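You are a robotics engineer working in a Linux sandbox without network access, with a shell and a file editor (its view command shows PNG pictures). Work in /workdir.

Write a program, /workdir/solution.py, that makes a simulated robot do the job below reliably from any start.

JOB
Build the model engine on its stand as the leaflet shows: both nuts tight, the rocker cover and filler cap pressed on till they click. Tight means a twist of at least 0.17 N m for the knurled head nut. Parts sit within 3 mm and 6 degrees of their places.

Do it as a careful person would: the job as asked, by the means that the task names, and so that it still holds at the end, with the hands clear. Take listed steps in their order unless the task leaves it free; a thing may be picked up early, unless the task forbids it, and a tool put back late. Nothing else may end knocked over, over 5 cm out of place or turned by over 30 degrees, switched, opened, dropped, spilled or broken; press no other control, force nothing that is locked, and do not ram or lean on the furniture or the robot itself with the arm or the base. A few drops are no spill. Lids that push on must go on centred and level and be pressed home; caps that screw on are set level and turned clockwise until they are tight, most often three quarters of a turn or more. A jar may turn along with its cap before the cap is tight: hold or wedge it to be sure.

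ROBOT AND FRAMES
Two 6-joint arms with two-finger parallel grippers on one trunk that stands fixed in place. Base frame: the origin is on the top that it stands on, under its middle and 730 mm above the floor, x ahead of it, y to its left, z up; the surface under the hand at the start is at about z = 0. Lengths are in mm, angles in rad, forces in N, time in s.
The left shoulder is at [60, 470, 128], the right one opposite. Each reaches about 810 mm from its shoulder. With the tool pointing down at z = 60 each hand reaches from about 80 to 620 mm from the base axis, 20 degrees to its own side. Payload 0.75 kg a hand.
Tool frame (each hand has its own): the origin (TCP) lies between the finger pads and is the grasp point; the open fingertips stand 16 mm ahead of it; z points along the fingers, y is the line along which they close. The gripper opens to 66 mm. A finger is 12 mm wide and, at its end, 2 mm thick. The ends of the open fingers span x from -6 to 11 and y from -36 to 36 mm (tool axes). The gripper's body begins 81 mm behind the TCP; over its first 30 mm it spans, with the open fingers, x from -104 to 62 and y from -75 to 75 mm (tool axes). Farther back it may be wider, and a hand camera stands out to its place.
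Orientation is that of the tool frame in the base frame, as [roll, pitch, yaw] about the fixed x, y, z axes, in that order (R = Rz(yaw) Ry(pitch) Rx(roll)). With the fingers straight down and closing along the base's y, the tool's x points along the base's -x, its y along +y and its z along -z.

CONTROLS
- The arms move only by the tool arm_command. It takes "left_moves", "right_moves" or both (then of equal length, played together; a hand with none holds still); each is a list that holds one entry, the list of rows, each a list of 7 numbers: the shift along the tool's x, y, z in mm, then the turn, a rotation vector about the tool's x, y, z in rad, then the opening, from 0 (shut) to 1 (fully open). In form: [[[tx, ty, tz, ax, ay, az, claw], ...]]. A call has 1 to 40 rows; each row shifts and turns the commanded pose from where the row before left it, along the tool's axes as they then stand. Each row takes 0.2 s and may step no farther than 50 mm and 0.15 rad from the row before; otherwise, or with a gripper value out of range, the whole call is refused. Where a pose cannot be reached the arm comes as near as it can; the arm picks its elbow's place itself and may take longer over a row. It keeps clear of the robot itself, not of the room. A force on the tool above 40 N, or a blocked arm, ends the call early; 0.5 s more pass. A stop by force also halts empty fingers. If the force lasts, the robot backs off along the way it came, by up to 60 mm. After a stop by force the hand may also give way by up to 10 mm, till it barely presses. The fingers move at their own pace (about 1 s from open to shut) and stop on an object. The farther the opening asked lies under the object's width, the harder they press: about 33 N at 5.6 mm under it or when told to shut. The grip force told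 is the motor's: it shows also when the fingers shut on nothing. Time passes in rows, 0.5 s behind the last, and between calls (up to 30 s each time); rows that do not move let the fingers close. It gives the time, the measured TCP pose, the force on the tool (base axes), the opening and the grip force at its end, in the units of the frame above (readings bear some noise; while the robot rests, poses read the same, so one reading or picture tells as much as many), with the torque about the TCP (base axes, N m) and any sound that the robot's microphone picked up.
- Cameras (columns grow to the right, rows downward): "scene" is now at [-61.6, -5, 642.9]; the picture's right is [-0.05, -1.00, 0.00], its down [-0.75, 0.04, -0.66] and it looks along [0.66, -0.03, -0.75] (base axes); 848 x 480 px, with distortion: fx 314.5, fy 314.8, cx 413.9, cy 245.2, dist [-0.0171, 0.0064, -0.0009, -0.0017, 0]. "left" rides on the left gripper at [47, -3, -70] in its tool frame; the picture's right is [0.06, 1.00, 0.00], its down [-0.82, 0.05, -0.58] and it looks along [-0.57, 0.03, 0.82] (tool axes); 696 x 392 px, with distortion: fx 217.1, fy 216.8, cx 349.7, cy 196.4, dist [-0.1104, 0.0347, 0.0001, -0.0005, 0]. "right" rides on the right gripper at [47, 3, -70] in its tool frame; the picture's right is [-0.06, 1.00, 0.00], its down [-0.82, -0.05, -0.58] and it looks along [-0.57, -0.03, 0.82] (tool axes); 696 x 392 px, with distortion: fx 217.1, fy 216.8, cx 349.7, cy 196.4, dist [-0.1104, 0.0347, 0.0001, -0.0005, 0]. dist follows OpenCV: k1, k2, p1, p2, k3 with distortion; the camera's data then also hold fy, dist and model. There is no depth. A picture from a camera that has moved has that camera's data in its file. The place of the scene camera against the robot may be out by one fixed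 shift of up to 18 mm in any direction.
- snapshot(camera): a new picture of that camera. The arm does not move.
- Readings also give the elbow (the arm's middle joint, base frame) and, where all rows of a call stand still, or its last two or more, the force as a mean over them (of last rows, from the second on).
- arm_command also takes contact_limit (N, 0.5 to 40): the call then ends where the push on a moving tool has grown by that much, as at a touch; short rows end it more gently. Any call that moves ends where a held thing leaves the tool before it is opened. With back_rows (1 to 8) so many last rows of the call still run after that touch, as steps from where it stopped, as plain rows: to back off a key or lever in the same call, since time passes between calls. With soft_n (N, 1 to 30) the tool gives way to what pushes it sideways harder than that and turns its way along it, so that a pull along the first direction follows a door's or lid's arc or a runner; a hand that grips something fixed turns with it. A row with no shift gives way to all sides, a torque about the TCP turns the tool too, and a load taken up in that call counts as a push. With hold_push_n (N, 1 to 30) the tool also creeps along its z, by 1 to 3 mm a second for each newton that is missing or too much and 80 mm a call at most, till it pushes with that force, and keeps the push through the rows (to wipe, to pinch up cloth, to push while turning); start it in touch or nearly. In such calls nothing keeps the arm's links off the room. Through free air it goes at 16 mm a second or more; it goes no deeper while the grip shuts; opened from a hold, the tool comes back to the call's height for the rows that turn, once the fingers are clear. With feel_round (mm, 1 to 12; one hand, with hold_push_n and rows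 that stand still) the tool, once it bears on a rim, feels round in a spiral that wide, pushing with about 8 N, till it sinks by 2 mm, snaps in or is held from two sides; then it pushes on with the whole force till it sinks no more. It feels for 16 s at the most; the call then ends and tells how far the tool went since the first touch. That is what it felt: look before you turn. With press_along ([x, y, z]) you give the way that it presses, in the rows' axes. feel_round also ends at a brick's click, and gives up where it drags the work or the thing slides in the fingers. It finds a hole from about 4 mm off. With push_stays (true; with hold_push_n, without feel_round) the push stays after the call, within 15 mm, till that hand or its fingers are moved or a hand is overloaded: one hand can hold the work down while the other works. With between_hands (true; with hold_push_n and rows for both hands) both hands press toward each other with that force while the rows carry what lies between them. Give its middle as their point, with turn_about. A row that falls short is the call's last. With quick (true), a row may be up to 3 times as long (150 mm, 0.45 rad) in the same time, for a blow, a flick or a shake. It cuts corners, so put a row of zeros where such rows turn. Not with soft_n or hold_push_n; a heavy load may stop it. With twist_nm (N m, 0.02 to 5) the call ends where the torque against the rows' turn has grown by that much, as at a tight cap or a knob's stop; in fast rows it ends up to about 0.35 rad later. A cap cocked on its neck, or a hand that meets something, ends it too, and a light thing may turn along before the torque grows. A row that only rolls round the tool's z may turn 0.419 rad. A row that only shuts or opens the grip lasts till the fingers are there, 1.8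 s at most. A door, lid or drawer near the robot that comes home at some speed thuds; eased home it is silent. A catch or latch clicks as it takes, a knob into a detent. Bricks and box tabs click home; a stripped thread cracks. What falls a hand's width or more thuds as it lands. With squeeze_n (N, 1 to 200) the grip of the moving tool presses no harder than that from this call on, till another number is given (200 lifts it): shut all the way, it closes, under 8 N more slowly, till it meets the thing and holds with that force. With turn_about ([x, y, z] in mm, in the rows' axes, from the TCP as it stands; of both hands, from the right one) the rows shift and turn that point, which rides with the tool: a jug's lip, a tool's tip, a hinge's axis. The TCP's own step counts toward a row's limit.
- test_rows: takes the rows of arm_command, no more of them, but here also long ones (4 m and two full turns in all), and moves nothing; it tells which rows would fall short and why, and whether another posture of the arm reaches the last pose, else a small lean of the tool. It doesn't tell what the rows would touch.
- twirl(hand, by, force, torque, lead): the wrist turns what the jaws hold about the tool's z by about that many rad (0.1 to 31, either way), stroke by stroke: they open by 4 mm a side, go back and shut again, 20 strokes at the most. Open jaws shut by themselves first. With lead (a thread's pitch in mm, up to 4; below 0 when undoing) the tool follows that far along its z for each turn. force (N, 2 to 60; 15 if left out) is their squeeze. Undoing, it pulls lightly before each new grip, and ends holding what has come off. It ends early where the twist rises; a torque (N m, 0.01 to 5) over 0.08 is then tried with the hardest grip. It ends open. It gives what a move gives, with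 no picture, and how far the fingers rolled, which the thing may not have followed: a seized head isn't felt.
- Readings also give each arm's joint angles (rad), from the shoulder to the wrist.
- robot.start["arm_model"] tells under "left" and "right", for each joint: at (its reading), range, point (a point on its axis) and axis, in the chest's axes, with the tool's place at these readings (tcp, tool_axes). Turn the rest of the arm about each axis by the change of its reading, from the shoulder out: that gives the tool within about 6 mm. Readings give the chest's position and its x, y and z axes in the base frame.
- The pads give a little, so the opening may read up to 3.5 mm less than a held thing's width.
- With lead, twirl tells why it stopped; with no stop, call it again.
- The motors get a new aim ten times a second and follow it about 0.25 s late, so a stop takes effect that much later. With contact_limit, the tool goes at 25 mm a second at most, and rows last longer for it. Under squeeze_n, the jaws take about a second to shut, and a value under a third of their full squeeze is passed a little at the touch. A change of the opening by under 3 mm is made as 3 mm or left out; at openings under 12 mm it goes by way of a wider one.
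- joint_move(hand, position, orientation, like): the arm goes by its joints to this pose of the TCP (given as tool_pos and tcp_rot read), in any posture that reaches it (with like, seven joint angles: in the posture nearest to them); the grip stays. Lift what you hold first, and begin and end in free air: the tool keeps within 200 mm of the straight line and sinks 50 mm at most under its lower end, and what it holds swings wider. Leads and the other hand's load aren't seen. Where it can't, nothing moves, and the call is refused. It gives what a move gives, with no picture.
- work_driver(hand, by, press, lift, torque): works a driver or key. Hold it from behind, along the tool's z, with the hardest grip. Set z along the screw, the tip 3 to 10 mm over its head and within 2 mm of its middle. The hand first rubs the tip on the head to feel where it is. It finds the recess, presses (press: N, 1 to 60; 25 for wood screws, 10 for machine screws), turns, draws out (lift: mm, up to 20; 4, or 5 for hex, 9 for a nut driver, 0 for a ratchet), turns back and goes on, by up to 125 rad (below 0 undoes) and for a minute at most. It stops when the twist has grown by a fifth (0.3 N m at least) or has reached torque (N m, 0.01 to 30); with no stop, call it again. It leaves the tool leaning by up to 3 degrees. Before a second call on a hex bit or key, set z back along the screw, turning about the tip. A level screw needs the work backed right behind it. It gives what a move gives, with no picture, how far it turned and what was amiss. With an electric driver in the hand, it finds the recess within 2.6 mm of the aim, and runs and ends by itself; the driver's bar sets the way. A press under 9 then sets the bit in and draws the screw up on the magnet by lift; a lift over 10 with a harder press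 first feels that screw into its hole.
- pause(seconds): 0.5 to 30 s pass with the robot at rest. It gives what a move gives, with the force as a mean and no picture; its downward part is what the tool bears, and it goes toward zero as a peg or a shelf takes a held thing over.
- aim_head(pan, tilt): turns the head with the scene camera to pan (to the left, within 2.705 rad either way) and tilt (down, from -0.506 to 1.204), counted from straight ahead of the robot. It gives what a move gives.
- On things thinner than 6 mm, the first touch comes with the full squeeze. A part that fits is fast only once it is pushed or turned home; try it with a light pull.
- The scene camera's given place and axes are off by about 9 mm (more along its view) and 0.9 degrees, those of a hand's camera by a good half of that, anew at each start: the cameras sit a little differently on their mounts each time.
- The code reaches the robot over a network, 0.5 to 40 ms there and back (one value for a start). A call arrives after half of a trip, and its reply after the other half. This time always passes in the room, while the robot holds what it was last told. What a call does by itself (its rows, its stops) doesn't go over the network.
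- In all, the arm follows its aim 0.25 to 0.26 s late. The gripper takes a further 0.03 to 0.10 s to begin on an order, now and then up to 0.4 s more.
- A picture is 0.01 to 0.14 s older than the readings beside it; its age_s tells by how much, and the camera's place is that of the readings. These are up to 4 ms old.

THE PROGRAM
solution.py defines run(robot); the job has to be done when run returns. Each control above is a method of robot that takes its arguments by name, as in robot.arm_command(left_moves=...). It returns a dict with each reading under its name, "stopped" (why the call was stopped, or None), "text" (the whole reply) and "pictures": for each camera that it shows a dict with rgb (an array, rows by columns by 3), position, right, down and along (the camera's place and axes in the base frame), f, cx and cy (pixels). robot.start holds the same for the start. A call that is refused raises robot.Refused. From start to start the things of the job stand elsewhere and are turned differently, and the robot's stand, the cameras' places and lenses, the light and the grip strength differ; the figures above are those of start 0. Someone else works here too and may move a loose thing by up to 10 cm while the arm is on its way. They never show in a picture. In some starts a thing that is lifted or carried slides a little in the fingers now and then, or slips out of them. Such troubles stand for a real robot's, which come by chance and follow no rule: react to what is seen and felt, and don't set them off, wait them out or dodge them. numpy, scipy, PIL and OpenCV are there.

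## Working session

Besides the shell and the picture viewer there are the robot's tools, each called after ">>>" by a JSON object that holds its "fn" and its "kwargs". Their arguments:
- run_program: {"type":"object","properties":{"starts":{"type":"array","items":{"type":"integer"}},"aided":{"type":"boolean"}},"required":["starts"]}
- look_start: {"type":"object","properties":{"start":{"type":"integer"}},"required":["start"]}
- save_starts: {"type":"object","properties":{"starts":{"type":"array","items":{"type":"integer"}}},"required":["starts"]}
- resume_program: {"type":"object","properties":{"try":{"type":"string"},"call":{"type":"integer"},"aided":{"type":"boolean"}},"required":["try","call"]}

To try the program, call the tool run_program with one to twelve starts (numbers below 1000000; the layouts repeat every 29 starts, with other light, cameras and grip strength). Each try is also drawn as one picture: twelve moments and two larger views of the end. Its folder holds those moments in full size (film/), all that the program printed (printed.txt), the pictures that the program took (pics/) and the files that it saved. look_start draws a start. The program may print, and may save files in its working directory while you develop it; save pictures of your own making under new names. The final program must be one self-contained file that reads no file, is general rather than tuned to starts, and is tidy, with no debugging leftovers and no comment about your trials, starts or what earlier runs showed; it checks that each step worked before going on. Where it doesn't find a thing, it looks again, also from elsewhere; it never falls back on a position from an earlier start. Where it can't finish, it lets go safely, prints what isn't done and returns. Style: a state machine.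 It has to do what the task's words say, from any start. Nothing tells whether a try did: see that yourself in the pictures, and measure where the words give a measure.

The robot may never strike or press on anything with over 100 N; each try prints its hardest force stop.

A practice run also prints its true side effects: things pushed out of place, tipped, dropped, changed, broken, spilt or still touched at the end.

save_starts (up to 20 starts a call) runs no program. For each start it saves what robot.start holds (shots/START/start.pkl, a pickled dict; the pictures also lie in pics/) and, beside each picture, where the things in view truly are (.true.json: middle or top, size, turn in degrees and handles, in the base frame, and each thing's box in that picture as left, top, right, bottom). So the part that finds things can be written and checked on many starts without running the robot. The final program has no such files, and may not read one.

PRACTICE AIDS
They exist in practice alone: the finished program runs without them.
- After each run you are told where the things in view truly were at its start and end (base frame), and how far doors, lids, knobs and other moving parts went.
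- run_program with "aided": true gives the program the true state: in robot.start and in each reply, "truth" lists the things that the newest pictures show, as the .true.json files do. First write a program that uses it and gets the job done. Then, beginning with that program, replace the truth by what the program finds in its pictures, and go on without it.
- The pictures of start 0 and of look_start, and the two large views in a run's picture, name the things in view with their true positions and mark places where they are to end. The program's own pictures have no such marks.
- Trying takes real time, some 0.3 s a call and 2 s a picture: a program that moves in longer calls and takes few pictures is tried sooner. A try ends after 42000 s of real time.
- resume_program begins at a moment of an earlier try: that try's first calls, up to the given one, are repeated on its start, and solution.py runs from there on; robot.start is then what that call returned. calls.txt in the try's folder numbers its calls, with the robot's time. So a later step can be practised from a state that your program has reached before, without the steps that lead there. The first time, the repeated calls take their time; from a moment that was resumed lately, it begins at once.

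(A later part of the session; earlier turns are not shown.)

```bash
cd /workdir && cat src/l_handling.py
```

```text
from k_scout import *
# ----------------------------------------------------------------------------
# Handling one part
# ----------------------------------------------------------------------------

SLID = spread((3.5, 0.4, 3), (1.5, 8, 1.5))
HARDEST = 33.0  # N: more than any push fit takes
TIGHT, TIGHT_ENOUGH = 0.25, 0.21  # N m: the 0.17 that are asked for, with margins for the reading


class Setback(Exception):
    """A step did not work out."""


class Handling:
    OFFSETS = lattice(*[np.arange(-4, 4.1, 0.25)] * 2, [0])

    def __init__(self, world, move, seat):
        self.world, self.move, self.arm, self.part, self.kind = world, move, move.arm, move.part, move.part.kind
        self.host, self.spot = world.named(self.kind.host or 'stand'), pose(seat)
        self.idle_twists = [0.07]

    @property
    def seat(self):
        return self.host.world @ self.spot

    def jolted(self, by=0.7):
        """The stand is light, and any touch may have moved it."""
        self.world.stand.loosen(spread((by, by, 0.05), (0.05, 0.05, 0.4)))

    def rise(self, by):
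        here = self.arm.tool.world
        self.arm.go(lifted(self.arm, here, here[2, 3] + by), 12, 1)

    def grip_pose(self):
        tool = self.kind.most_like(self.part.world, self.move.start) @ self.move.grasp.tool
        tips = apply(tool, np.vstack([hand_points(self.kind.width), hand_points(opening_for(self.kind))]))
        margin = 0 if self.kind.thin else 1.5
        return pose(max((self.world.floor_at(tips) + margin - tips[:, 2]).max(), 0) * Z) @ tool

    def reach(self):
        """Brings the open hand over the part, and tells whether it still lies there."""
        arm, part = self.arm, self.part
        park(self.world, arm)
        arm.opening, planned = opening_for(self.kind), self.grip_pose()
        clear = max(self.kind.height - self.kind.lowest, 18)
        fly(self.world, arm, lifted(arm, pose((clear + 35) * Z) @ planned))
        leeway = ROLLED if self.kind.ways == ROUND else SHIFTED
        seen = self.world.look(arm, (part, leeway)).shows(part)
        if length((self.grip_pose() - planned)[:3, 3]) > 15:
            return False
        arm.go(lifted(arm, pose((clear + (8 if seen else 20)) * Z) @ self.grip_pose()), still=1)
        part.found = self.world.look(arm, (part, leeway)).shows(part)
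        return part.found and length((self.grip_pose() - planned)[:3, 3]) < 15

    def take(self):
        arm, part, kind = self.arm, self.part, self.kind
        arm.go(pose(8 * Z) @ self.grip_pose(), 10, 1)
        self.world.look(arm, (part, ROLLED / 2))
        goal = self.grip_pose()
        arm.go(goal, 4)
        miss = (arm.tool.world - goal)[:3, 3]
        for _ in range(4):
            if length(miss[:2]) > 1.8 or abs(miss[2]) > 2:
                miss = arm.settle(goal)
        if kind.thin:
            arm.push(pose(-2 * Z) @ goal)
        ideal = inverse(goal) @ part.world
        print('      take', (arm.tool.world - goal)[:3, 3], arm.force)  # DEBUG
        arm.jaws(0, kind.squeeze)
        if not -4.5 < arm.width - kind.width < 2.5:
            arm.jaws(opening_for(kind))
            self.rise(40)
            part.found = False
            raise Setback(f'the fingers did not close on the {kind.name}')
        part.hand_to(arm.tool)
        arm.heard = ''
        part.loosen(spread((0.7, 1.5, 0.5), (1, 1, 1.5)), part.pivot)
        part.oversize.loosen(0.5)
        part.pin(arm.tool, ideal, spread((50, 0.2, 50), (1, 90, 0.4)), part.pivot)
        self.world.look(arm, (part, 0.7 * SLID))
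        if kind is not STAND:
            self.rise(35)
            self.watch()

    def watch(self, *others):
        """Sees whether the part is still in the hand, and how it sits there."""
        if self.arm.width < self.kind.width - 7:
            raise Setback(f'the {self.kind.name} slipped out of the fingers')
        self.part.loosen(spread((0.2, 0.03, 0.2), (0.1, 0.5, 0.05)), self.part.pivot)
        return self.world.look(self.arm, (self.part, SLID), *others)

    def sink(self, point, height, target, most=0, stride=12):
        """Takes a point of the tool down till a height has fallen to a target, and pushes harder where held back."""
        arm, down, force = self.arm, -self.seat[:3, 2], 0
        creep = arm.CREEP * unit((arm.tool.world[:3, 3] - arm.linkage.shoulder) * (1, 1, 0))
        axes = arm.tool.world[:3, :3]
        while height() > target and force <= max(most, 2.5) and arm.force[2] < HARDEST and not self.clicked:
            if force and self.skidded:
                break
            before = height()
            step = np.clip(before - target + 2, 3, min(stride, 6) if force else stride)
            goal = pose(apply(arm.tool.world, point) + step * down - creep - axes @ point, axes)
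            arm.push(goal, force * down, point)
            print(f'      sink {step:.1f} F{force} -> {height():.1f}', self.miss()[0], arm.force, round(length(rotvec(axes.T @ arm.tool.world[:3, :3])) / DEG, 1))  # DEBUG
            if before - height() < 0.35 * step:
                force += 2.5 if force < 5 else 5
            else:
                axes, force = arm.tool.world[:3, :3], force * (force >= 5)
        return height()

    def lower(self, target, most=0, stride=12):
        return self.sink(self.part.local[:3, 3], self.height, target, most, stride)

    @property
    def clicked(self):
        """Whether the part has snapped home, and has not popped out since."""
        return self.kind.clicks and self.arm.heard.rfind('snap') > self.arm.heard.rfind('pop')

    @property
    def skidded(self):
        """Whether a small part is sliding off the rim of its seat, where a harder push would tip it in the fingers."""
        return (self.part.held and self.move.mounts and not self.kind.spans_studs
                and self.height() > self.kind.depth - 2.5 and length(self.miss()[0]) > 2.4)

    def release(self, parent, opening):
        self.part.hand_to(parent)
        self.arm.jaws(opening)

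    def holding_at(self, place):
        """The tool's pose that holds the part at a place, as it now sits in the fingers."""
        return leaned(self.arm, place @ inverse(self.part.local), self.part.local[:3, 3])

    def set_down(self):
        arm, part, move = self.arm, self.part, self.move
        goal = self.kind.most_like(move.goal, move.goal @ move.grasp.tool @ part.local)
        fly(self.world, arm, self.holding_at(pose(22 * Z) @ goal))
        self.watch()
        arm.go(self.holding_at(pose(5 * Z) @ goal), 6)
        self.sink(NIL, lambda: part.world[2, 3] - goal[2, 3], -1, stride=4)
        self.release(GROUND, opening_for(self.kind))
        lying, axis = tilt_of(goal) > 45 * DEG, part.world[:3, 2]
        settled = pose(NIL, rot(swing(axis, unit(axis * (1, 1, 0)) if lying else Z))) @ part.world
        settled[:3, 3] = *part.world[:2, 3], goal[2, 3] if lying else min(goal[2, 3], BOARD_TOP)
        part.put(GROUND, settled, spread(0.4, 0.3))
        part.loosen(NUDGED, part.pivot)
        self.rise(45)
        part.found = self.world.look(arm, (part, 2 * ROLLED)).shows(part)

    def turn_back(self):
        """Changes the move, so that the part goes back to where it was taken from."""
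        self.move = replace(self.move, goal=self.move.start, mounts=False)

    def drag(self):
        """Slides the stand along the board, as it is too heavy to lift."""
        arm, stand, force = self.arm, self.part, 3
        goal = self.move.goal @ inverse(stand.local)
        heading = unit((goal - arm.tool.world)[:3, 3] * (1, 1, 0))
        while (left := (goal - arm.tool.world)[:3, 3] @ heading) > 9 and force <= 15:
            arm.push(blend(arm.tool.world, goal, min(20 / left, 1)), force * heading, TIP * Z)
            print(f'      drag F{force} {left:.0f}', (goal - arm.tool.world)[:3, 3], arm.force)  # DEBUG
            force += 1.5 * ((goal - arm.tool.world)[:3, 3] @ heading > left - 4)
        self.release(GROUND, WIDEST)
        stand.loosen(spread((4, 4, 1), (0.7, 0.7, 2)))
        self.rise(60)
        stand.found = self.world.look(arm, (stand, SHIFTED)).shows(stand)

    def height(self):
        return (inverse(self.seat) @ self.part.world)[2, 3]

    def over_seat(self, height):
        planned = self.move.goal @ self.move.grasp.tool @ self.part.local
        return self.holding_at(self.kind.most_like(self.seat, planned) @ pose(height * Z))

    def miss(self):
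        """How far the part's underside is off to the side of its seat, and by how much it is turned."""
        ideal = self.kind.most_like(self.seat, self.part.world) @ pose(self.height() * Z)
        return (self.part.world - ideal)[:3, 3], rotvec(self.part.world[:3, :3] @ ideal[:3, :3].T)[2]

    def watch_seat(self):
        return self.watch((self.world.stand, NUDGED), (self.host, None))

    def sees_seat(self):
        return any(map(self.watch_seat().shows, (self.world.stand, self.host)))

    def carry(self):
        """Brings the part over its seat, and finds that with the hand's camera."""
        arm, world, depth = self.arm, self.world, self.kind.depth
        if not (view := world.look(None)).shows(world.stand):
            view.track(world.stand, SHIFTED, 0.55)
        fly(world, arm, self.over_seat(depth + 30))
        if not self.sees_seat():
            if not any(world.look(eye, (world.stand, SHIFTED)).shows(world.stand) for eye in (None, arm)):
                raise Setback('the stand is not where it was')
            fly(world, arm, self.over_seat(depth + 30))
            self.watch_seat()
        if self.kind.spans_studs:
            for side in (-55, 55):
                arm.go(lifted(arm, pose(side * self.seat[:3, 1]) @ self.over_seat(depth + 22)), still=1)
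                self.watch_seat()
            arm.go(self.over_seat(depth + 22))
        arm.go(self.over_seat(depth + 12), 10, 1)
        self.watch_seat()
        self.watch_from_afar()

    def watch_from_afar(self):
        """The scene camera sees from the side how a large part hangs in the fingers."""
        if self.kind.ways != ROUND and self.host is self.world.stand:
            self.world.look(None, (self.part, SLID))

    def align(self, offset):
        """Holds the part just over its seat, so far off to the side."""
        for attempt in range(6):
            self.arm.come_down(pose(offset) @ self.over_seat(self.kind.depth + 5))
            self.watch_seat()
            aside, twist = self.miss()
            print('   align', offset, aside, round(twist / DEG, 1), round(self.height() - self.kind.depth, 1))  # DEBUG
            if length(aside - offset) + 0.7 * self.kind.size * abs(twist) < 0.8 + 0.15 * attempt:
                return
        if length(aside - offset) > 4:
            self.arm.aim_known = False
            raise Setback(f'the {self.kind.name} could not be held over its seat')

    def learn_from_rim(self):
        """A part that has met the rim of its seat shows at what height it truly is."""
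        self.watch_seat()
        print('   rim', round(self.height() - self.kind.depth, 1), self.miss()[0], end='')  # DEBUG
        if -2 < self.height() - self.kind.depth < 5:
            self.part.oversize.loosen()
            relative = pose((self.kind.depth - self.height()) * Z) @ inverse(self.host.world) @ self.part.world
            self.part.pin(self.host, relative, spread((50, 50, 0.5), 90))
        print(' ->', round(self.height() - self.kind.depth, 1), self.miss()[0], round(100 * self.part.oversize.share, 1))  # DEBUG

    def thread(self, force):
        """Works the part down over the tips of the studs, and tells whether it is past their shoulders."""
        kind, past = self.kind, self.kind.depth - STUD_TIP - 5
        self.lower(kind.depth - 4.5, force, 5)
        self.watch_seat()
        for _ in range(9):
            print('   thread', round(self.height() - past - 5, 1), round(self.askew(), 1), self.miss()[0])  # DEBUG
            if not (kind.rest + 3 if kind.rest else past) < self.upper_end() < kind.depth - 3:
                break
            if self.askew() > 2.5:
                self.level()
            self.arm.wiggle(-4.5 * self.seat[:3, 2] - np.clip(self.miss()[0], -1.2, 1.2), self.part.local[:3, 3])
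            self.watch_seat()
        return self.upper_end() < past

    def slide_in(self, force):
        """Lets the part down onto its seat and presses it home, and tells whether it went all the way."""
        kind, play = self.kind, 12 if self.kind.spans_studs else max(4.5, self.kind.height / 8)
        if kind.spans_studs:
            started = self.thread(force)
        else:
            started = self.lower(kind.depth - 4, force) <= kind.depth - (2.5 if kind.clicks else 4) or self.clicked
        if kind.name == 'gasket' or not started:
            return started and length(self.miss()[0]) < 6
        if kind.rest:
            self.lower(kind.rest + 1.5, kind.force + 5)
        elif length(self.miss()[0]) < play + 0.5 and (kind.clicks or 1.5 < self.lower(-3, 5) < 12):
            self.lower(-3, 40 if kind.clicks else 15 if kind.spans_studs else 25, 5)
        self.jolted(max(length(self.miss()[0]) / 2, 0.7))
        self.watch_seat()
        print('   end', round(self.height(), 1), self.miss()[0], round(self.askew(), 1))  # DEBUG
        if kind.clicks:
            return self.clicked
        return self.height() < kind.rest + 4 and length(self.miss()[0]) < play and self.askew() < 6

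    def askew(self):
        """By how much the part's one end is higher than its middle."""
        return self.kind.size * abs((inverse(self.seat) @ self.part.world)[2, 0])

    def upper_end(self):
        return self.height() + self.askew()

    def level(self):
        """A part that is held back at one end tips in the fingers, and would jam on the studs."""
        self.arm.push(pose(self.miss()[0] / 2) @ self.over_seat(self.upper_end() + 1))

    def back_out(self):
        if self.kind.spans_studs:
            self.level()
        self.rise(self.kind.depth + 10 - self.height())

    def get_clear(self):
        if self.move.mounts and length(self.miss()[0]) < 12 and self.height() < self.kind.depth + 5:
            self.back_out()
        self.rise(15)

    def leave_on_seat(self):
        kind, gasket = self.kind, self.world.named('gasket')
        self.release(self.host, kind.width + 8)
        self.part.seat_at(self.spot, spread((0.4, 0.4, 0.2 + kind.rest / 3), 0.4))
        if kind.name == 'head':
            gasket.seat_at(pose(gasket.kind.seats[0]), spread(0.4, 0.4))

    def insert(self):
        """Tries the likeliest untried place for the seat, allowing for how the hand drifted on its last ways down."""
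        chance, drift = (1 + (length(self.OFFSETS) / 1.2) ** 2) ** -2, NIL
        for attempt in range(4 if self.kind.clicks else 7 if self.kind.ways == ROUND else 10):
            self.align(self.OFFSETS[chance.argmax()] - drift)
            aside = self.miss()[0]
            if self.slide_in(min(5 * (attempt + (not self.kind.clicks)), self.kind.force)):
                return self.leave_on_seat()
            self.jolted()
            self.learn_from_rim()
            drift = (drift + np.clip(self.miss()[0] - aside, -3, 3) * (self.height() > self.kind.depth - 3)) / 2
            chance *= 1 - 0.85 * np.exp(-(length(self.OFFSETS - aside - drift) / 1.1) ** 2)
            self.back_out()
            self.watch_from_afar()
            if not self.sees_seat():
                self.carry()
        raise Setback(f'the {self.kind.name} would not go onto its seat')

    def in_place(self):
        """A gasket may still hang on the studs, as the head takes it down."""
        off = twist_of(inverse(self.spot) @ self.kind.most_like(self.part.local, self.spot))
        print('   seated', self.part.found, off * (1, 1, 1, 57, 57, 57))  # DEBUG
        if self.kind.name == 'gasket':
            return length(off[:2]) < 3 and off[2] < self.kind.depth - 8
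        return length(off[:3]) < 4 and length(off[3:]) < 7 * DEG

    def look_at_seat(self):
        """Looks for the part on its seat, from other sides too where it is not seen in place."""
        world, part = self.world, self.part
        sought = (part, spread((2, 2, 4), 4)) if self.kind.ways == ROUND else (part, spread((10, 5, 4), 4), 0.56)
        focus, eyes, seen = ((world.stand, NUDGED), sought), [], False
        self.rise(45)
        self.jolted()
        view = world.look(self.arm, *focus)
        while view:
            print('   share', round(view.fits[part].share, 2))  # DEBUG
            seen |= view.shows(part)
            eyes.append(view.camera.world[:3, 3])
            if (seen and self.in_place()) or len(eyes) == 3:
                break
            view = visit(world, apply(part.world, part.kind.height * Z), *focus, lowest=60, unlike=eyes, subject=part)
        return seen

    def write_off(self):
        """Takes a part that has left the fingers as loose, unless it is on its seat and needs no pressing home."""
        part, kind = self.part, self.kind
        over_seat = self.move.mounts and length(self.miss()[0]) < 5
        if over_seat:
            part.hand_to(self.host)
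            part.seat_at(self.spot, spread((0.7, 0.7, 1 + kind.rest / 2), 1))
        part.found = over_seat and self.look_at_seat()
        part.mounted = part.found and length(self.miss()[0]) < 3 and (kind.name == 'piston' or not kind.force)
        if not part.mounted:
            part.hand_to(GROUND)

    def push_piston(self):
        """Pushes the piston down its bore with one fingertip, and tells whether it is down."""
        world, kind, bore = self.world, self.kind, self.spot[0, 3]
        self.rise(45)
        arm, axes, tip = piston_push(world, self.host.world @ pose((bore, 0, self.host.kind.height)))
        if not arm:
            raise Setback('no finger can reach into the bore')
        self.arm, arm.opening, self.spot = arm, WIDEST, pose((bore, 0, BORES[bore]))

        def over(height):
            return pose(apply(self.host.world, (bore, 0, self.host.kind.height + height)) - axes @ tip, axes)

        park(world, arm)
        fly(world, arm, lifted(arm, over(kind.rest + 30)))
        world.look(arm, (world.stand, NUDGED), (self.host, None))
        for _ in range(4):
            arm.come_down(goal := over(kind.rest + 3))
            if length((arm.tool.world - goal)[:2, 3]) < 1.3:
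                break
        self.jolted()
        self.part.seat_at(self.spot, spread((0.4, 0.4, 1.5), 0.4))
        return self.sink(tip, lambda: apply(inverse(self.seat) @ arm.tool.world, tip)[2] - kind.height, 1.2, 20) < 3

    def round_nut(self, higher=0):
        heading = bearing((inverse(self.seat) @ self.arm.tool.world)[:3, 1]) - np.pi / 2
        higher += np.clip(self.height() / 2, 0, 3)
        return leaned(self.arm, pose(higher * Z) @ over_nut(self.seat, heading), TIP * Z)

    def face_nut(self):
        """Brings the hand that reaches it best upright over the nut."""
        self.rise(25)
        self.arm = min(self.world.arms, key=lambda arm: turning_strain(arm, self.seat) - 0.3 * (arm is self.arm))
        self.arm.opening = opening_for(self.kind)
        park(self.world, self.arm)
        fly(self.world, self.arm, lifted(self.arm, pose(25 * Z) @ over_nut(self.seat, outward(self.arm, self.seat))))

    def clear_roll(self, first):
        """The first angle of the last joint at which the open fingers pass beside the valve gear."""
        closing = bearing((inverse(self.seat) @ self.arm.tool.world)[:3, 1]) + self.arm.motors[5]
        return next(roll for roll in first + np.arange(0, np.pi, 0.05) if abs(np.sin(closing - roll)) > 0.75)

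    def clear_of_head(self):
        return apply(inverse(self.seat) @ self.arm.tool.world, TIP * Z)[2] > 2.5

    def take_nut(self, first):
        """Turns the open hand back well above the valve gear, and closes it lightly on the nut, clear of the head."""
        arm = self.arm
        for higher in (14, 18, 22):
            arm.go(self.round_nut(higher), 6)
            if free := (arm.tool.world - self.round_nut())[2, 3] > 8:
                break
        arm.opening = opening_for(self.kind)
        if not free or arm.roll(self.clear_roll(first)):
            raise Setback('the hand did not come free of the nut')
        self.jolted()
        self.part.loosen(spread((0, 0, 0.6), 0))
        self.world.look(arm, (self.world.stand, NUDGED), (self.part, None))
        for attempt in range(8):
            miss = arm.settle(self.round_nut())
            print('      nut miss', miss, self.part.local[:3, 3], arm.force[2])  # DEBUG
            if length(miss[:2]) < 1.3 + 0.2 * attempt and miss[2] < 1.7 + 0.12 * attempt and self.clear_of_head():
                arm.jaws(0, 8)
                if self.clear_of_head():
                    break
                arm.jaws(opening_for(self.kind))
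        else:
            raise Setback('the fingers did not get round the nut')
        if arm.width < self.kind.width - 6:
            raise Setback('the fingers did not close on the nut')

    def stroke(self, slowly):
        """Runs the nut down by most of a turn in a light grip, and tells whether it met resistance."""
        self.take_nut(-2.8)
        stopped = self.arm.roll(2.8, 0.17 if slowly else 0.41, twist_nm=0.07)
        print('   stroke', round(self.arm.motors[5], 2), self.arm.moment[2], self.arm.width, (inverse(self.seat) @ self.arm.tool.world)[:3, 3])  # DEBUG
        if not stopped:
            self.idle_twists.append(self.arm.moment[2])
        self.arm.jaws(self.kind.width + 8)
        return bool(stopped) or self.idle_twists[-1] > np.median(self.idle_twists) + 0.08

    def tighten(self):
        """Turns the nut in small steps in the hardest grip, and tells whether it got tight."""
        self.take_nut(-2.4)
        self.arm.jaws(0)
        arm, twists, last = self.arm, [0.0], self.arm.aim[5] + 2.5
        arm.push(arm.tool.world, -8 * self.seat[:3, 2], TIP * Z)
        while arm.aim[5] < last and np.mean(twists[-2:]) < TIGHT and arm.width > self.kind.width - 6:
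            if arm.roll(arm.aim[5] + np.clip(TIGHT - twists[-1], 0.04, 0.2 if twists[1:] else 0.1)):
                break
            twists.append(float(arm.moment[2] - np.median(self.idle_twists)))
            if twists[-1] > TIGHT / 2:
                last = min(last, arm.aim[5] + 0.9)
        print('   tighten', np.round(twists, 2).tolist())  # DEBUG
        arm.jaws(self.kind.width + 8)
        return np.mean(sorted(twists)[-2:]) >= TIGHT_ENOUGH
```

```bash
cd /workdir && cat src/g_arm.py; sed -n 425,585p runs/064_start450/log.txt | cut -c1-260
```

```text
from f_picture import *
# ----------------------------------------------------------------------------
# One arm: moving it in spite of friction, and what it feels
# ----------------------------------------------------------------------------


def camera_pose(data):
    axes = Rotation.from_matrix(np.array([data['right'], data['down'], data['along']]).T).as_matrix()
    return pose(data['position'], axes)


class Stopped(Exception):
    """A move ended early, or did not get where it should."""


class Arm:
    STIFFNESS = np.array([70, 250, 215, 80, 75, 12]) * 1e3
    BAND, BAND_PER_LEVER = np.array([3, 4, 7, 3, 1.5, 4.5]) / 1e3, np.array([0, 6, 0, 0, 0, 0]) / 1e3
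    DROOP_PER_LEVER = np.array([0, -11, -11, 0, 0, 0]) / 1e3
    LEAST_RUN = np.array([8, 0, 0, 12, 12, 16]) / 1e3
    WRIST_REACH, ELBOW_ASIDE, TOUCH = 601.0, 545.0, 6.0
    MAST, MAST_ASIDE = np.array([-60.0, 0.0]), 95.0
    WIGGLE, WIGGLE_FORCE = 1.2, 1.2
    CREEP = 0.2  # how far the hand drifts outward in a step down

    def __init__(self, robot, side, belief):
        start = robot.start
        self.robot, self.side = robot, side
        self.linkage = Linkage(start['arm_model'][side], np.array(start['chest position']))
        self.tool = TrueTool(belief, self.linkage)
        self.heard = ''
        self.read(start)
        self.mount = inverse(self.reading) @ camera_pose(start['pictures'][side])
        self.camera = Frame(belief, self.tool, self.mount, spread((3, 3, 7), 0.35))
        self.aim, self.aim_known = self.motors, False
        self.bias, self.rows_run = np.zeros(6), 0
        self.opening, self.calibrated = WIDEST, False

    def read(self, reply):
        self.reply = reply
        self.stands_at(pose(reply[self.side + '_tool_pos'],
                            Rotation.from_euler('xyz', reply[self.side + '_tcp_rot']).as_matrix()))
        self.width = reply[self.side + '_width']
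        self.force, self.moment = (np.array(reply[self.side + name]) for name in ('_wrist_force', '_moment'))
        self.heard += str(reply.get('heard') or '')

    def stands_at(self, reading):
        self.reading, self.motors = reading, self.linkage.angles(reading)
        self.tool.moved_to(self.motors)

    def strain(self, world):
        """How near a pose lies to the arm's limits: 0 when easy, over 1 when out of reach."""
        q = self.tool.motors_for(world)
        wrist = apply(world, -self.linkage.links[2] * Z)
        stretch = length(wrist - self.linkage.shoulder)
        to_mast = length(np.linspace(self.linkage.shoulder, wrist, 25)[:, :2] - self.MAST).min()
        elbow = self.linkage.shoulder[1] + self.linkage.links[0] * np.sin(q[1]) * np.sin(q[0])
        room = ((self.WRIST_REACH - stretch) / 25, (self.ELBOW_ASIDE + elbow) / 30, (to_mast - self.MAST_ASIDE) / 30,
                (2.75 - q[2]) / 0.3, (2.0 - abs(q[3])) / 0.5, (2.15 - q[4]) / 0.05, (q[4] - 0.2) / 0.3,
                (2.95 - abs(q[5])) / 0.4)
        return max(0.0, 1 - min(room))

    def may_go(self, world):
        """Asks the robot about a pose near the arm's foot or the camera's mast, as it keeps clear of them by itself."""
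        points = apply(world, hand_points(WIDEST))
        to_foot, to_mast = self.linkage.shoulder * (1, 1, 0.1) - points, points * (-1, -1, 0)
        to_body = min(np.vstack([to_foot[length(to_foot).argmin()], to_mast[length(to_mast).argmin()]]), key=length)
        if length(to_body) > 150 or length(to_foot).min() < 105:
            return length(to_body) > 150
        goal = self.tool.motors_for(pose(4 * unit(to_body)) @ world)
        way = [self.linkage.tool(q) for q in np.linspace(self.aim, goal, 10)]
        verdict = self.test(way)
        return 'the other arm' in verdict or not re.search(rf'short: row [\d, ]*{len(way) - 1} ', verdict)

    def has_room(self):
        """Whether the arm is free all round: where it is not, a move by its joints would take another posture."""
        way = [pose(14 * side) @ self.reading for side in (NIL, X, -X, Y, -Y, -Z)]
        return 'would meet' not in self.test(way) and self.motors[4] < 2.14

    def test(self, way):
        return self.robot.test_rows(**{self.side + '_moves': [self.rows_along(way)]})['text']

    def rows_along(self, way):
        return [twist_of(inverse(a) @ b).tolist() + [self.claw] for a, b in zip(way, way[1:])]

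    def friction(self, q):
        """The middle and half the width of the band in which the aim may lead a joint without moving it."""
        levers = self.linkage.levers(q)
        return self.bias + self.DROOP_PER_LEVER * levers, self.BAND + self.BAND_PER_LEVER * np.abs(levers)

    def take_aim(self, aim):
        """Sets the aim outright, as a stop moves it and the reckoning of it drifts over many rows."""
        tool = self.linkage.tool(aim)
        try:
            self.read(self.robot.joint_move(hand=self.side, position=tool[:3, 3].tolist(),
                                            orientation=Rotation.from_matrix(tool[:3, :3]).as_euler('xyz').tolist()))
        except self.robot.Refused:
            return
        self.aim_known, self.bias, self.rows_run = not self.reply['stopped'], np.zeros(6), 0
        self.aim = aim if self.aim_known else self.motors

    @property
    def claw(self):
        return float(np.clip(self.opening / WIDEST, 0, 1))

    def play(self, rows, **how):
        """Runs rows, and tells why they were stopped."""
        self.rows_run += len(rows)
        for first in range(0, len(rows), 40):
            self.read(self.robot.arm_command(**{self.side + '_moves': [rows[first:first + 40]]}, **how))
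            if self.reply['stopped']:
                self.aim, self.aim_known = self.motors, False
                break
        return self.reply['stopped']

    def rows_to(self, aims):
        rows = []
        for aim in aims:
            a, b = self.linkage.tool(self.aim), self.linkage.tool(aim)
            step = twist_of(inverse(a) @ b)
            count = int(max(length(step[:3]) / 48, length(step[3:]) / 0.145)) + 1
            rows += self.rows_along([blend(a, b, i / count) for i in range(count + 1)])
            self.aim = aim
        return rows

    def send(self, aims, still=0):
        if self.play(self.rows_to(aims + aims[-1:] * still)):
            raise Stopped(self.reply['stopped'])

    def aims_for(self, way):
        """Aims that lead each joint along a way of motor angles by as much as its friction takes."""
        if not self.aim_known and self.has_room():
            self.take_aim(self.motors + self.friction(self.motors)[0] - self.bias)
        lead, last, aims = 0, self.motors, []
        for q in way:
            middle, band = self.friction(q)
            lead, last = np.clip(lead + (q - last) / 0.0015, -1, 1), q
            aims.append(q + middle + lead * band)
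        return aims

    def follow(self, way, still=0):
        """Moves through free air, and learns from where the joints come to rest."""
        before = way[-2] if len(way) > 1 else self.motors
        self.send(self.aims_for(way), still)
        if length(self.linkage.tool(way[-1])[:3, 3] - self.reading[:3, 3]) > 18:
            self.aim, self.aim_known = self.motors, False
            raise Stopped('the arm fell short')
        if self.force[2] > self.TOUCH:
            return
        middle, band = self.friction(self.motors)
        lead = self.aim - self.motors - middle
        moved = np.abs(way[-1] - before) > 0.002
        self.bias += np.where(moved, 0.6 * (lead - band * np.sign(way[-1] - before)), lead - np.clip(lead, -band, band))
        self.bias = np.clip(self.bias, -0.035, 0.035)
        if self.rows_run > 300 and np.abs(self.bias).max() > 0.016:
            self.aim_known = False

    def straight_way(self, goal, stride):
        here = self.tool.world
        step = twist_of(inverse(here) @ goal)
        count = int(max(length(step[:3]) / stride, length(step[3:]) / 0.1) * 1.5) + 1
        return [self.tool.motors_for(blend(here, goal, s))
                for s in np.sin(np.linspace(0, np.pi / 2, count + 1)[1:]) ** 2]

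    def go(self, goal, stride=25.0, still=0):
        self.follow(self.straight_way(goal, stride), still)

    def come_down(self, goal):
        """Comes to a pose afresh from above, each joint from the same side, as friction allows no small step."""
        q = self.tool.motors_for(goal)
        away = self.tool.motors_for(pose(11 * Z) @ goal) - q
        away += np.where(away < -0.004, -1, 1) * np.maximum(self.LEAST_RUN - np.abs(away), 0)
        self.follow([q + share * away for share in (1, 1, 1, 0.65, 0.3, 0)])

    def settle(self, goal):
        """Comes down to a pose, and tells by how much it has missed it."""
        self.come_down(goal)
        if (self.tool.world - goal)[2, 3] > 1.7:
            self.push(goal)
        return (self.tool.world - goal)[:3, 3]

    def lead_for(self, force, point):
        """By how much the aim has to lead the joints for a force at a point of the tool."""
        force = self.tool.world[:3, :3].T @ force
        return self.linkage.jacobian(self.motors).T @ np.r_[force, cross(point, force)] / self.STIFFNESS

    def push(self, goal, force=NIL, point=NIL):
        """Goes towards a pose as far as it can, with a force to spare."""
        self.send([aim + self.lead_for(force, point) for aim in self.aims_for(self.straight_way(goal, 6))], 1)

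    def wiggle(self, shift, point):
        """Pushes on by a short shift, and on the way presses a point of the tool lightly to each side in turn."""
        sides = np.vstack([ring(8)[np.arange(8) * 3 % 8], NIL])
        way = [self.tool.motors_for(pose(self.WIGGLE * side + share * shift) @ self.tool.world)
               for side, share in zip(sides, np.linspace(0.4, 1, len(sides)))]
        aims = [aim + self.lead_for(self.WIGGLE_FORCE * side, point) for aim, side in zip(self.aims_for(way), sides)]
        self.send(list(np.repeat(aims, 2, axis=0)))

    def jaws(self, opening, squeeze=200):
        """Lets the arm go slack and moves the fingers. They open in short steps, as a tip may be caught on a part."""
        rows = self.rows_to(self.aims_for([self.motors]))
        for step in np.r_[np.arange(opening, self.width, -3.2)[:0:-1], opening]:
            self.opening = step
            rows.append([0.0] * 6 + [self.claw])
        if self.play(rows, squeeze_n=squeeze):
            raise Stopped(self.reply['stopped'])

    def roll(self, angle, pace=0.41, **how):
        """Turns the hand about its own axis to an angle of the last joint, and tells why it was stopped."""
        self.aims_for([])
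        by = float(angle - self.aim[5])
        count = int(abs(by) / pace) + 1
        self.aim = np.r_[self.aim[:5], angle]
        return self.play([[0.0] * 5 + [by / count, self.claw]] * count, **how)
  [558] look l nut:35,0.97,0.1 stand:110,0.68,0.1 diator:56,0.84,1.0 gasket:26,0.36,2.7! head:112,0.74,1.1
   align [0. 0. 0.] [0.5 0.2 0. ] -0.0 6.1
      sink 12.0 F0 -> 10.4 [ 0.   0.1 -0. ] [ 5.4 -7.3  0.9] 0.1
      sink 3.0 F0 -> 7.9 [-0.   0.1 -0. ] [ 6.2 -7.   1.8] 0.2
      sink 3.0 F0 -> 7.9 [ 0.1  0.2 -0. ] [ 5.4 -7.3  3.5] 0.5
      sink 3.0 F2.5 -> 7.8 [ 0.1  0.2 -0. ] [-3.2  5.3  1.8] 0.4
      sink 3.0 F5.0 -> 7.8 [ 0.1  0.2 -0. ] [0.2 0.2 7.2] 0.3
  [564] look l nut:35,0.96,0.4 stand:106,0.68,0.2 diator:56,0.88,0.4 gasket:16,0.16,0.4! head:114,0.68,0.6
   end 7.4 [-0.2  0.2 -0. ] 0.1
== [565] t=581 real=1171 SCREW nut me [354.8   6.4 122.8] z115.8 y-16.0 T0.1 | true [357.0, 6.0, 130.0] [123.0, 137.0] y-25.0 T0
  [570] look l stand:16,0.67,0.3 nut:54,0.85,2.8 diator:38,0.88,1.0 head:104,0.65,1.7
      nut miss [-0.8 -0.7  0.4] [-56.   -0.  114.1] 1.7
   stroke 2.8 0.05 21.1 [ 0.7  0.9 26. ]
== [574] t=598 real=1225 SCREW nut me [354.5   6.7 129.4] z122.4 y-15.8 T0.1 | true [357.0, 6.0, 130.0] [123.0, 137.0] y-25.0 T0
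  [577] look l stand:16,0.66,0.9 nut:54,0.74,0.6 diator:31,0.90,0.2 head:104,0.72,2.3
      nut miss [ 1.   0.9 -1.9] [-55.9  -0.1 113.8] 2.2
      nut miss [ 0.2 -0.2 -1.6] [-55.9  -0.1 113.8] 1.0
   stroke 2.79 0.11 20.8 [-1.2 -0.8 23.3]
== [583] t=616 real=1305 SCREW nut me [354.4   6.9 129. ] z122.0 y-15.8 T0.1 | true [357.0, 6.0, 129.0] [122.0, 136.0] y31.0 T0
  [586] look l stand:15,0.68,0.6 nut:55,0.78,0.7 diator:33,0.87,1.2 head:106,0.66,1.3
      nut miss [ 0.9  0.1 -0.4] [-55.9  -0.  113.2] 2.2
   stroke 2.79 0.04 20.8 [-0.3 -0.2 19.3]
== [590] t=631 real=1373 SCREW nut me [354.5   7.2 128.5] z121.5 y-15.5 T0.2 | true [357.0, 7.0, 128.0] [121.0, 135.0] y76.0 T0
  [593] look l stand:16,0.69,0.4 nut:54,0.79,0.8 diator:38,0.89,0.4 head:103,0.70,1.2
      nut miss [ 0.2 -1.1 -3.4] [-55.9  -0.  112.5] 1.3
   stroke 2.79 0.11 21.1 [ 0.2  0.5 20.1]
== [597] t=647 real=1434 SCREW nut me [354.6   7.5 127.7] z120.7 y-15.7 T0.2 | true [356.0, 7.0, 128.0] [121.0, 135.0] y120.0 T0
  [600] look l stand:14,0.68,0.2 nut:54,0.74,0.4 diator:39,0.90,1.6 head:106,0.66,1.4
      nut miss [ 0.1  0.3 -0.8] [-55.9   0.  111.7] 2.3
   stroke 2.79 0.07 20.8 [-0.1  0.3 21.6]
== [605] t=663 real=1489 SCREW nut me [354.2   7.5 127. ] z120.0 y-15.3 T0.2 | true [356.0, 7.0, 127.0] [120.0, 134.0] y167.0 T0
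  [608] look l stand:16,0.73,0.4 nut:54,0.76,0.9 diator:37,0.89,0.7 head:97,0.66,0.9
      nut miss [0.7 0.1 0.3] [-55.9   0.  110.9] 1.5
   stroke 2.8 0.07 20.8 [-0.2  0.  23.3]
== [612] t=682 real=1607 SCREW nut me [353.9   7.7 126.1] z119.1 y-15.2 T0.1 | true [356.0, 7.0, 126.0] [119.0, 133.0] y-151.0 T0
  [615] look l stand:15,0.71,0.4 nut:54,0.76,1.1 diator:42,0.87,1.1 head:101,0.73,1.2
      nut miss [-0.7 -1.6 -2.1] [-55.9   0.  109.9] 1.0
      nut miss [-1.7  0.1  1.3] [-55.9   0.  109.9] -0.3
      nut miss [ 1.2 -1.2 -1. ] [-55.9   0.  109.9] 0.7
   stroke 2.79 0.06 20.8 [ 0.5  3.2 22.9]
== [622] t=709 real=1739 SCREW nut me [353.7   7.8 125.1] z118.1 y-15.1 T0.1 | true [356.0, 7.0, 125.0] [118.0, 132.0] y-105.0 T0
  [625] look l stand:21,0.73,1.9 nut:53,0.86,0.9 diator:40,0.88,1.2 head:93,0.66,1.4
      nut miss [ 1.4 -0.5  0.5] [-55.9   0.  108.9] 0.7
      nut miss [-0.2  0.1  0.3] [-55.9   0.  108.9] 1.1
  [629] arm_command stopped in row 5 (left hand): the torque grew by the amount asked; the commanded pose is now the measured one {}
   stroke -2.05 -0.18 21.1 [-1.8  1.6 23.5]
== [632] t=724 real=1774 TIGHTEN nut me [355.1   8.1 124.1] z117.1 y-15.7 T0.1 | true [357.0, 8.0, 124.0] [117.0, 131.0] y-58.0 T0
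  [635] look l stand:17,0.62,0.5 nut:54,0.80,0.3 diator:50,0.82,0.7 head:126,0.69,0.9
      nut miss [-0.3 -0.8  0.9] [-55.8   0.1 109.1] 1.3
   tighten [0.0, 0.11, -0.01, 0.16, 0.22, 0.22, 0.27, 0.24]
== [647] t=740 real=1825 CHECK nut me [355.3   8.  124.3] z117.3 y-15.7 T0.1 | true [357.0, 8.0, 124.0] [117.0, 131.0] y-97.0 T0
  [649] look l stand:61,0.63,0.3 nut:55,0.77,0.6 diator:67,0.73,1.4 head:175,0.76,0.9
   share 0.77
   seated True [ 0.2  0.1  1.9 -0.2  0.1  0. ]
   seated True [ 0.2  0.1  1.9 -0.2  0.1  0. ]
== [649] t=742 real=1826 CHOOSE nut 
== [666] t=742 real=1828 PICK nut me [259.5 -82.8  16.1] z9.1 y1.9 T0.0 | true [261.0, -83.0, 16.0] [9.0, 23.0] y-116.0 T0
   move nut right cost 1.3 mounts True lean [10, 10] goal [ 354.4 -104.   122.4] T0
  [669] look r nut:54,0.75,0.4 stand:51,0.55,0.9 block:22,0.76,0.6 head:135,0.34,0.7!
  [671] look r nut:54,0.87,0.5 stand:42,0.46,0.7! block:27,0.69,0.1 gasket:24,0.00,0.0! head:28,0.35,1.8!
  [673] look r nut:54,0.89,0.5 stand:44,0.47,1.2! block:19,0.98,0.3 gasket:25,0.46,1.0!
      take [0.3 0.2 0.6] [1.2 0.5 2.1]
  [676] look r nut:35,0.95,0.3 stand:22,0.42,0.5!
  [678] look r nut:35,0.94,0.6 stand:16,0.84,1.1 block:20,0.59,0.7 head:57,0.49,1.2!
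== [678] t=756 real=1844 INSERT nut me [258.6 -82.6  50.1] z43.1 y1.8 T0.3 | true [260.0, -83.0, 50.0] [43.0, 57.0] y-116.0 T0
  [679] look s stand:116,0.77,0.5 diator:93,0.83,0.4 head:70,0.91,0.7  cover:120,0.85,0.2
  [681] look r nut:35,0.91,0.7 stand:92,0.60,0.2 block:19,0.88,2.8 head:157,0.66,0.6
  [683] look r nut:35,0.93,0.6 stand:85,0.68,0.2 block:15,0.89,0.9 head:145,0.66,0.6
  [685] look r nut:35,0.95,0.3 stand:80,0.66,0.2 block:15,0.90,0.9 head:137,0.63,0.4
   align [0. 0. 0.] [-0.3  0.3 -0. ] 0.0 5.7
      sink 11.7 F0 -> 7.0 [-0.2 -0.1 -0. ] [0.1 1.3 2.4] 0.1
  [687] look r nut:35,0.91,0.5 stand:81,0.70,0.4 block:16,0.90,1.0 head:128,0.56,0.5
   end 7.3 [0.2 0.2 0. ] 0.1
== [688] t=764 real=1859 SCREW nut me [ 354.  -104.2  123. ] z116.0 y29.5 T0.2 | true [356.0, -105.0, 130.0] [123.0, 137.0] y-87.0 T0
  [693] look r stand:64,0.60,0.6 nut:55,0.79,2.8 head:120,0.72,1.1
      nut miss [-1.7 -0.  -2.1] [ 55.6  -0.2 113.7] 2.0
      nut miss [ 0.2  0.8 -1.2] [ 55.6  -0.2 113.7] 0.8
   stroke 2.79 0.02 20.8 [-0.4  0.4 23.5]
== [698] t=782 real=1900 SCREW nut me [ 354.  -103.7  129.2] z122.2 y29.6 T0.3 | true [356.0, -105.0, 130.0] [123.0, 137.0] y-87.0 T0
  [701] look r stand:62,0.58,0.4 nut:54,0.85,0.6 head:133,0.72,0.6
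      nut miss [ 0.5 -0.1 -0.7] [ 55.5  -0.2 113.4] 1.0
   stroke 2.79 0.07 20.8 [-1.3  0.2 24.2]
== [705] t=795 real=1934 SCREW nut me [ 354.1 -103.8  128.9] z121.9 y29.8 T0.3 | true [356.0, -105.0, 129.0] [122.0, 136.0] y46.0 T0
  [708] look r stand:63,0.59,0.3 nut:54,0.89,1.2 head:133,0.72,0.7
      nut miss [ 1.7  0.9 -0.3] [ 55.6  -0.1 112.9] 2.2
      nut miss [ 0.  -0.5 -1.2] [ 55.6  -0.1 112.9] 1.1
   stroke 2.79 0.07 20.8 [-0.7 -0.5 23.8]
== [713] t=810 real=1977 SCREW nut me [ 354.1 -104.3  128.4] z121.4 y29.8 T0.4 | true [356.0, -105.0, 129.0] [122.0, 136.0] y-178.0 T0
  [718] look r stand:60,0.54,0.9 nut:54,0.85,1.5 head:130,0.73,0.7
      nut miss [-0.2  0.4 -1.2] [ 55.6  -0.1 112.3] 2.6
   stroke 2.78 0.06 22.1 [ 0.1 -0.2 23.2]
== [722] t=824 real=2015 SCREW nut me [ 353.2 -104.8  127.7] z120.7 y29.6 T0.4 | true [355.0, -106.0, 128.0] [121.0, 135.0] y-44.0 T0
  [725] look r stand:62,0.59,0.6 nut:54,0.91,1.1 head:131,0.73,1.0
      nut miss [-0.1 -0.3 -0. ] [ 55.6  -0.1 111.3] 2.0
   stroke 2.79 0.05 22.4 [-0.2 -0.4 24. ]
== [729] t=837 real=2056 SCREW nut me [ 352.9 -104.9  126.8] z119.8 y29.3 T0.5 | true [355.0, -106.0, 127.0] [120.0, 134.0] y77.0 T0
  [732] look r stand:62,0.60,0.7 nut:55,0.79,1.1 head:135,0.74,0.6
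      nut miss [ 0.1 -1.6  0.2] [ 55.6  -0.  110.6] 1.8
      nut miss [ 0.8  1.3 -0.8] [ 55.6  -0.  110.6] 2.1
      nut miss [ 0.6 -0.3 -2.7] [ 55.6  -0.  110.6] 1.1
   stroke 2.79 0.07 21.1 [-0.8  0.1 20.3]
== [738] t=857 real=2127 SCREW nut me [ 352.3 -105.1  126.1] z119.1 y29.0 T0.5 | true [354.0, -106.0, 127.0] [120.0, 134.0] y-163.0 T0
  [741] look r stand:62,0.60,0.5 nut:54,0.82,0.8 head:133,0.74,0.4
      nut miss [-0.2 -0.6 -1.3] [ 55.6  -0.  110. ] 1.1
   stroke 2.79 0.08 21.1 [-0.6  0.1 22.3]
== [745] t=874 real=2191 SCREW nut me [ 351.9 -105.3  125.5] z118.5 y29.0 T0.5 | true [354.0, -106.0, 126.0] [119.0, 133.0] y-42.0 T0
  [748] look r stand:62,0.58,0.3 nut:54,0.78,0.9 head:135,0.76,0.6
      nut miss [ 0.2 -0.3 -0.2] [ 55.6  -0.  109.4] 2.1
   stroke 2.8 0.08 20.8 [-1.1  0.1 23.2]
== [752] t=892 real=2261 SCREW nut me [ 351.8 -105.5  124.9] z117.9 y28.8 T0.5 | true [354.0, -107.0, 125.0] [118.0, 132.0] y92.0 T0
  [755] look r stand:62,0.58,0.3 nut:54,0.78,0.8 head:135,0.72,0.7
      nut miss [ 0.4 -0.4  0.2] [ 55.6  -0.  108.9] 1.8
   stroke 2.8 0.1 20.8 [-1.2  0.  22.3]
== [759] t=908 real=2327 SCREW nut me [ 351.8 -105.7  124.4] z117.4 y28.9 T0.5 | true [353.0, -107.0, 125.0] [118.0, 132.0] y-135.0 T0
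  [762] look r stand:62,0.57,1.0 nut:54,0.78,1.1 head:134,0.74,0.7
      nut miss [ 0.1 -0.4  1.4] [ 55.6  -0.  108.2] 1.9
  [765] arm_command stopped in row 12 (right hand): the torque grew by the amount asked; the commanded pose is now the measured one {}
   stroke 0.46 -0.21 21.1 [ 0.5 -1.1 23.8]
== [768] t=923 real=2376 TIGHTEN nut me [ 351.2 -106.3  123.7] z116.7 y28.4 T0.5 | true [353.0, -107.0, 124.0] [117.0, 131.0] y-1.0 T0
  [771] look r stand:62,0.59,0.1 nut:54,0.81,0.4 head:132,0.73,0.4
      nut miss [ 0.4  0.6 -0.3] [ 55.6  -0.  107.9] 2.1
   tighten [0.0, -0.04, 0.16, 0.2, 0.24, 0.24, 0.28]
== [782] t=938 real=2428 CHECK nut me [ 351.2 -106.3  123.4] z116.4 y28.4 T0.5 | true [353.0, -107.0, 124.0] [117.0, 131.0] y-90.0 T0
  [784] look r stand:56,0.57,0.7 nut:32,0.88,3.6 diator:48,0.65,0.7 head:151,0.86,0.8
   share 0.88
   seated True [-4.2 -0.5 -3.  -2.2 11.4  0. ]
  [786] look r stand:28,0.61,0.5 nut:55,0.79,3.5 head:213,0.64,0.4
   share 0.79
   seated True [-2.1 -0.4  1.5 -4.1 11.1  0. ]
  [788] look r stand:96,0.66,0.5 nut:54,0.58,1.0 block:19,0.91,0.6 head:238,0.63,0.7
   share 0.58
   seated True [-1.9 -0.3  1.4 -3.5  9.8  0. ]
   seated True [-1.9 -0.3  1.4 -3.5  9.8  0. ]
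Setback: the nut is not home
== [788] t=950 real=2440 RECOVER nut me [ 351.1 -106.1  124.3] z117.4 y28.3 T10.3 | true [353.0, -107.0, 124.0] [117.0, 131.0] y-100.0 T0
== [791] t=954 real=2442 CHOOSE nut me [ 351.1 -106.1  124.3] z117.4 y28.3 T10.3 | true [353.0, -107.0, 124.0] [117.0, 131.0] y-100.0 T0
== [805] t=954 real=2447 PICK nut me [ 351.1 -106.1  124.3] z117.4 y28.3 T10.3 | true [353.0, -107.0, 124.0] [117.0, 131.0] y-100.0 T0
   move nut right cost 1.6 mounts False lean [3, 8] goal [ 304.1 -219.5    8.9] T0
  [807] look r nut:47,0.71,0.6 stand:61,0.61,0.6 diator:32,0.57,0.8 head:164,0.81,0.8
  [809] look r nut:54,0.69,0.7 stand:56,0.62,0.2 diator:20,0.72,1.0 head:154,0.80,1.4
  [811] look r nut:54,0.72,0.9 stand:53,0.64,0.5 diator:16,0.80,0.4 head:139,0.74,0.8
      take [ 0.8 -0.1  0.2] [ 0.4 -0.8  1.5]
  [814] look r nut:32,0.76,1.8 stand:54,0.63,0.2 head:90,0.78,1.4
  [816] look r nut:32,0.92,1.4 stand:57,0.11,1.9! diator:17,0.58,3.9 head:98,0.36,6.2!
== [816] t=966 real=2474 SET_DOWN nut me [ 351.7 -109.7  149.7] z142.7 y28.2 T4.4 | true [351.0, -109.0, 148.0] [139.0, 157.0] y-99.0 T9
  [817] arm_command stopped in row 15 (right hand): the force on the tool passed its limit at 302 N (the readings are from after the stop); the commanded pose is now the measured one {'heard': 'crash, crash, thud'}
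Setback: stopped in row 15 (right hand): the force on the tool passed its limit at 302 N (the readings are from after the stop); the commanded pose is now the measured one
== [817] t=970 real=2505 RECOVER nut me [ 303.7 -205.7  130.3] z123.3 y-46.8 T6.0 | true [351.0, -109.0, 148.0] [139.0, 157.0] y-99.0 T9
== [822] t=976 real=2525 SEARCH nut me [ 310.1 -207.3  133.5] z126.5 y-46.6 T6.7 | true [351.0, -109.0, 148.0] [139.0, 157.0] y-99.0 T9
  [824] look s board:316,0.92,0.4 stand:166,0.07,0.1! diator:93,0.00,0.0! block:14,0.00,0.0! gasket:17,0.03,0.1! head:258,0.10,0.1!  cover:120,0.82,0.3
  inspect [ 308.2 -187.6   13.9]
  [826] look r board:53,0.50,0.7 block:72,0.01,0.2! gasket:28,0.04,0.2! head:249,0.16,0.4!
   sight [('nut', 90, 0.1), ('stand', 0, 0.07), ('stand', 0, 0.07), ('stand', 0, 0.07)]
  [828] look r board:84,0.54,0.4  cover:120,0.25,0.3!
   sight [('stand', 0, 0.08), ('stand', 0, 0.06), ('stand', 0, 0.06), ('stand', 0, 0.05)]
Setback: the arm fell short
== [829] t=1001 real=2580 RECOVER nut me [ 310.2 -207.3  133.5] z126.6 y-46.6 T6.7 | true [287.0, -198.0, 124.0] [117.0, 131.0] y-20.0 T0
== [834] t=1006 real=2590 SEARCH nut me [ 310.2 -207.3  133.5] z126.6 y-46.6 T6.7 | true [287.0, -198.0, 124.0] [117.0, 131.0] y-20.0 T0
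  ADOPT stand 0.49 True me [ 363.7 -200.1   39. ] z9.0 y-154.8 T0.0 | true [366.0, -202.0, 70.0] [9.0, 130.0] y-155.0 T0
  [838] look s board:305,0.96,0.6 stand:184,0.73,0.3 diator:74,0.83,0.3 block:44,0.28,0.2! head:275,0.15,0.1!  cover:120,0.86,0.5
  inspect [ 314.3 -119.6   13.9]
```

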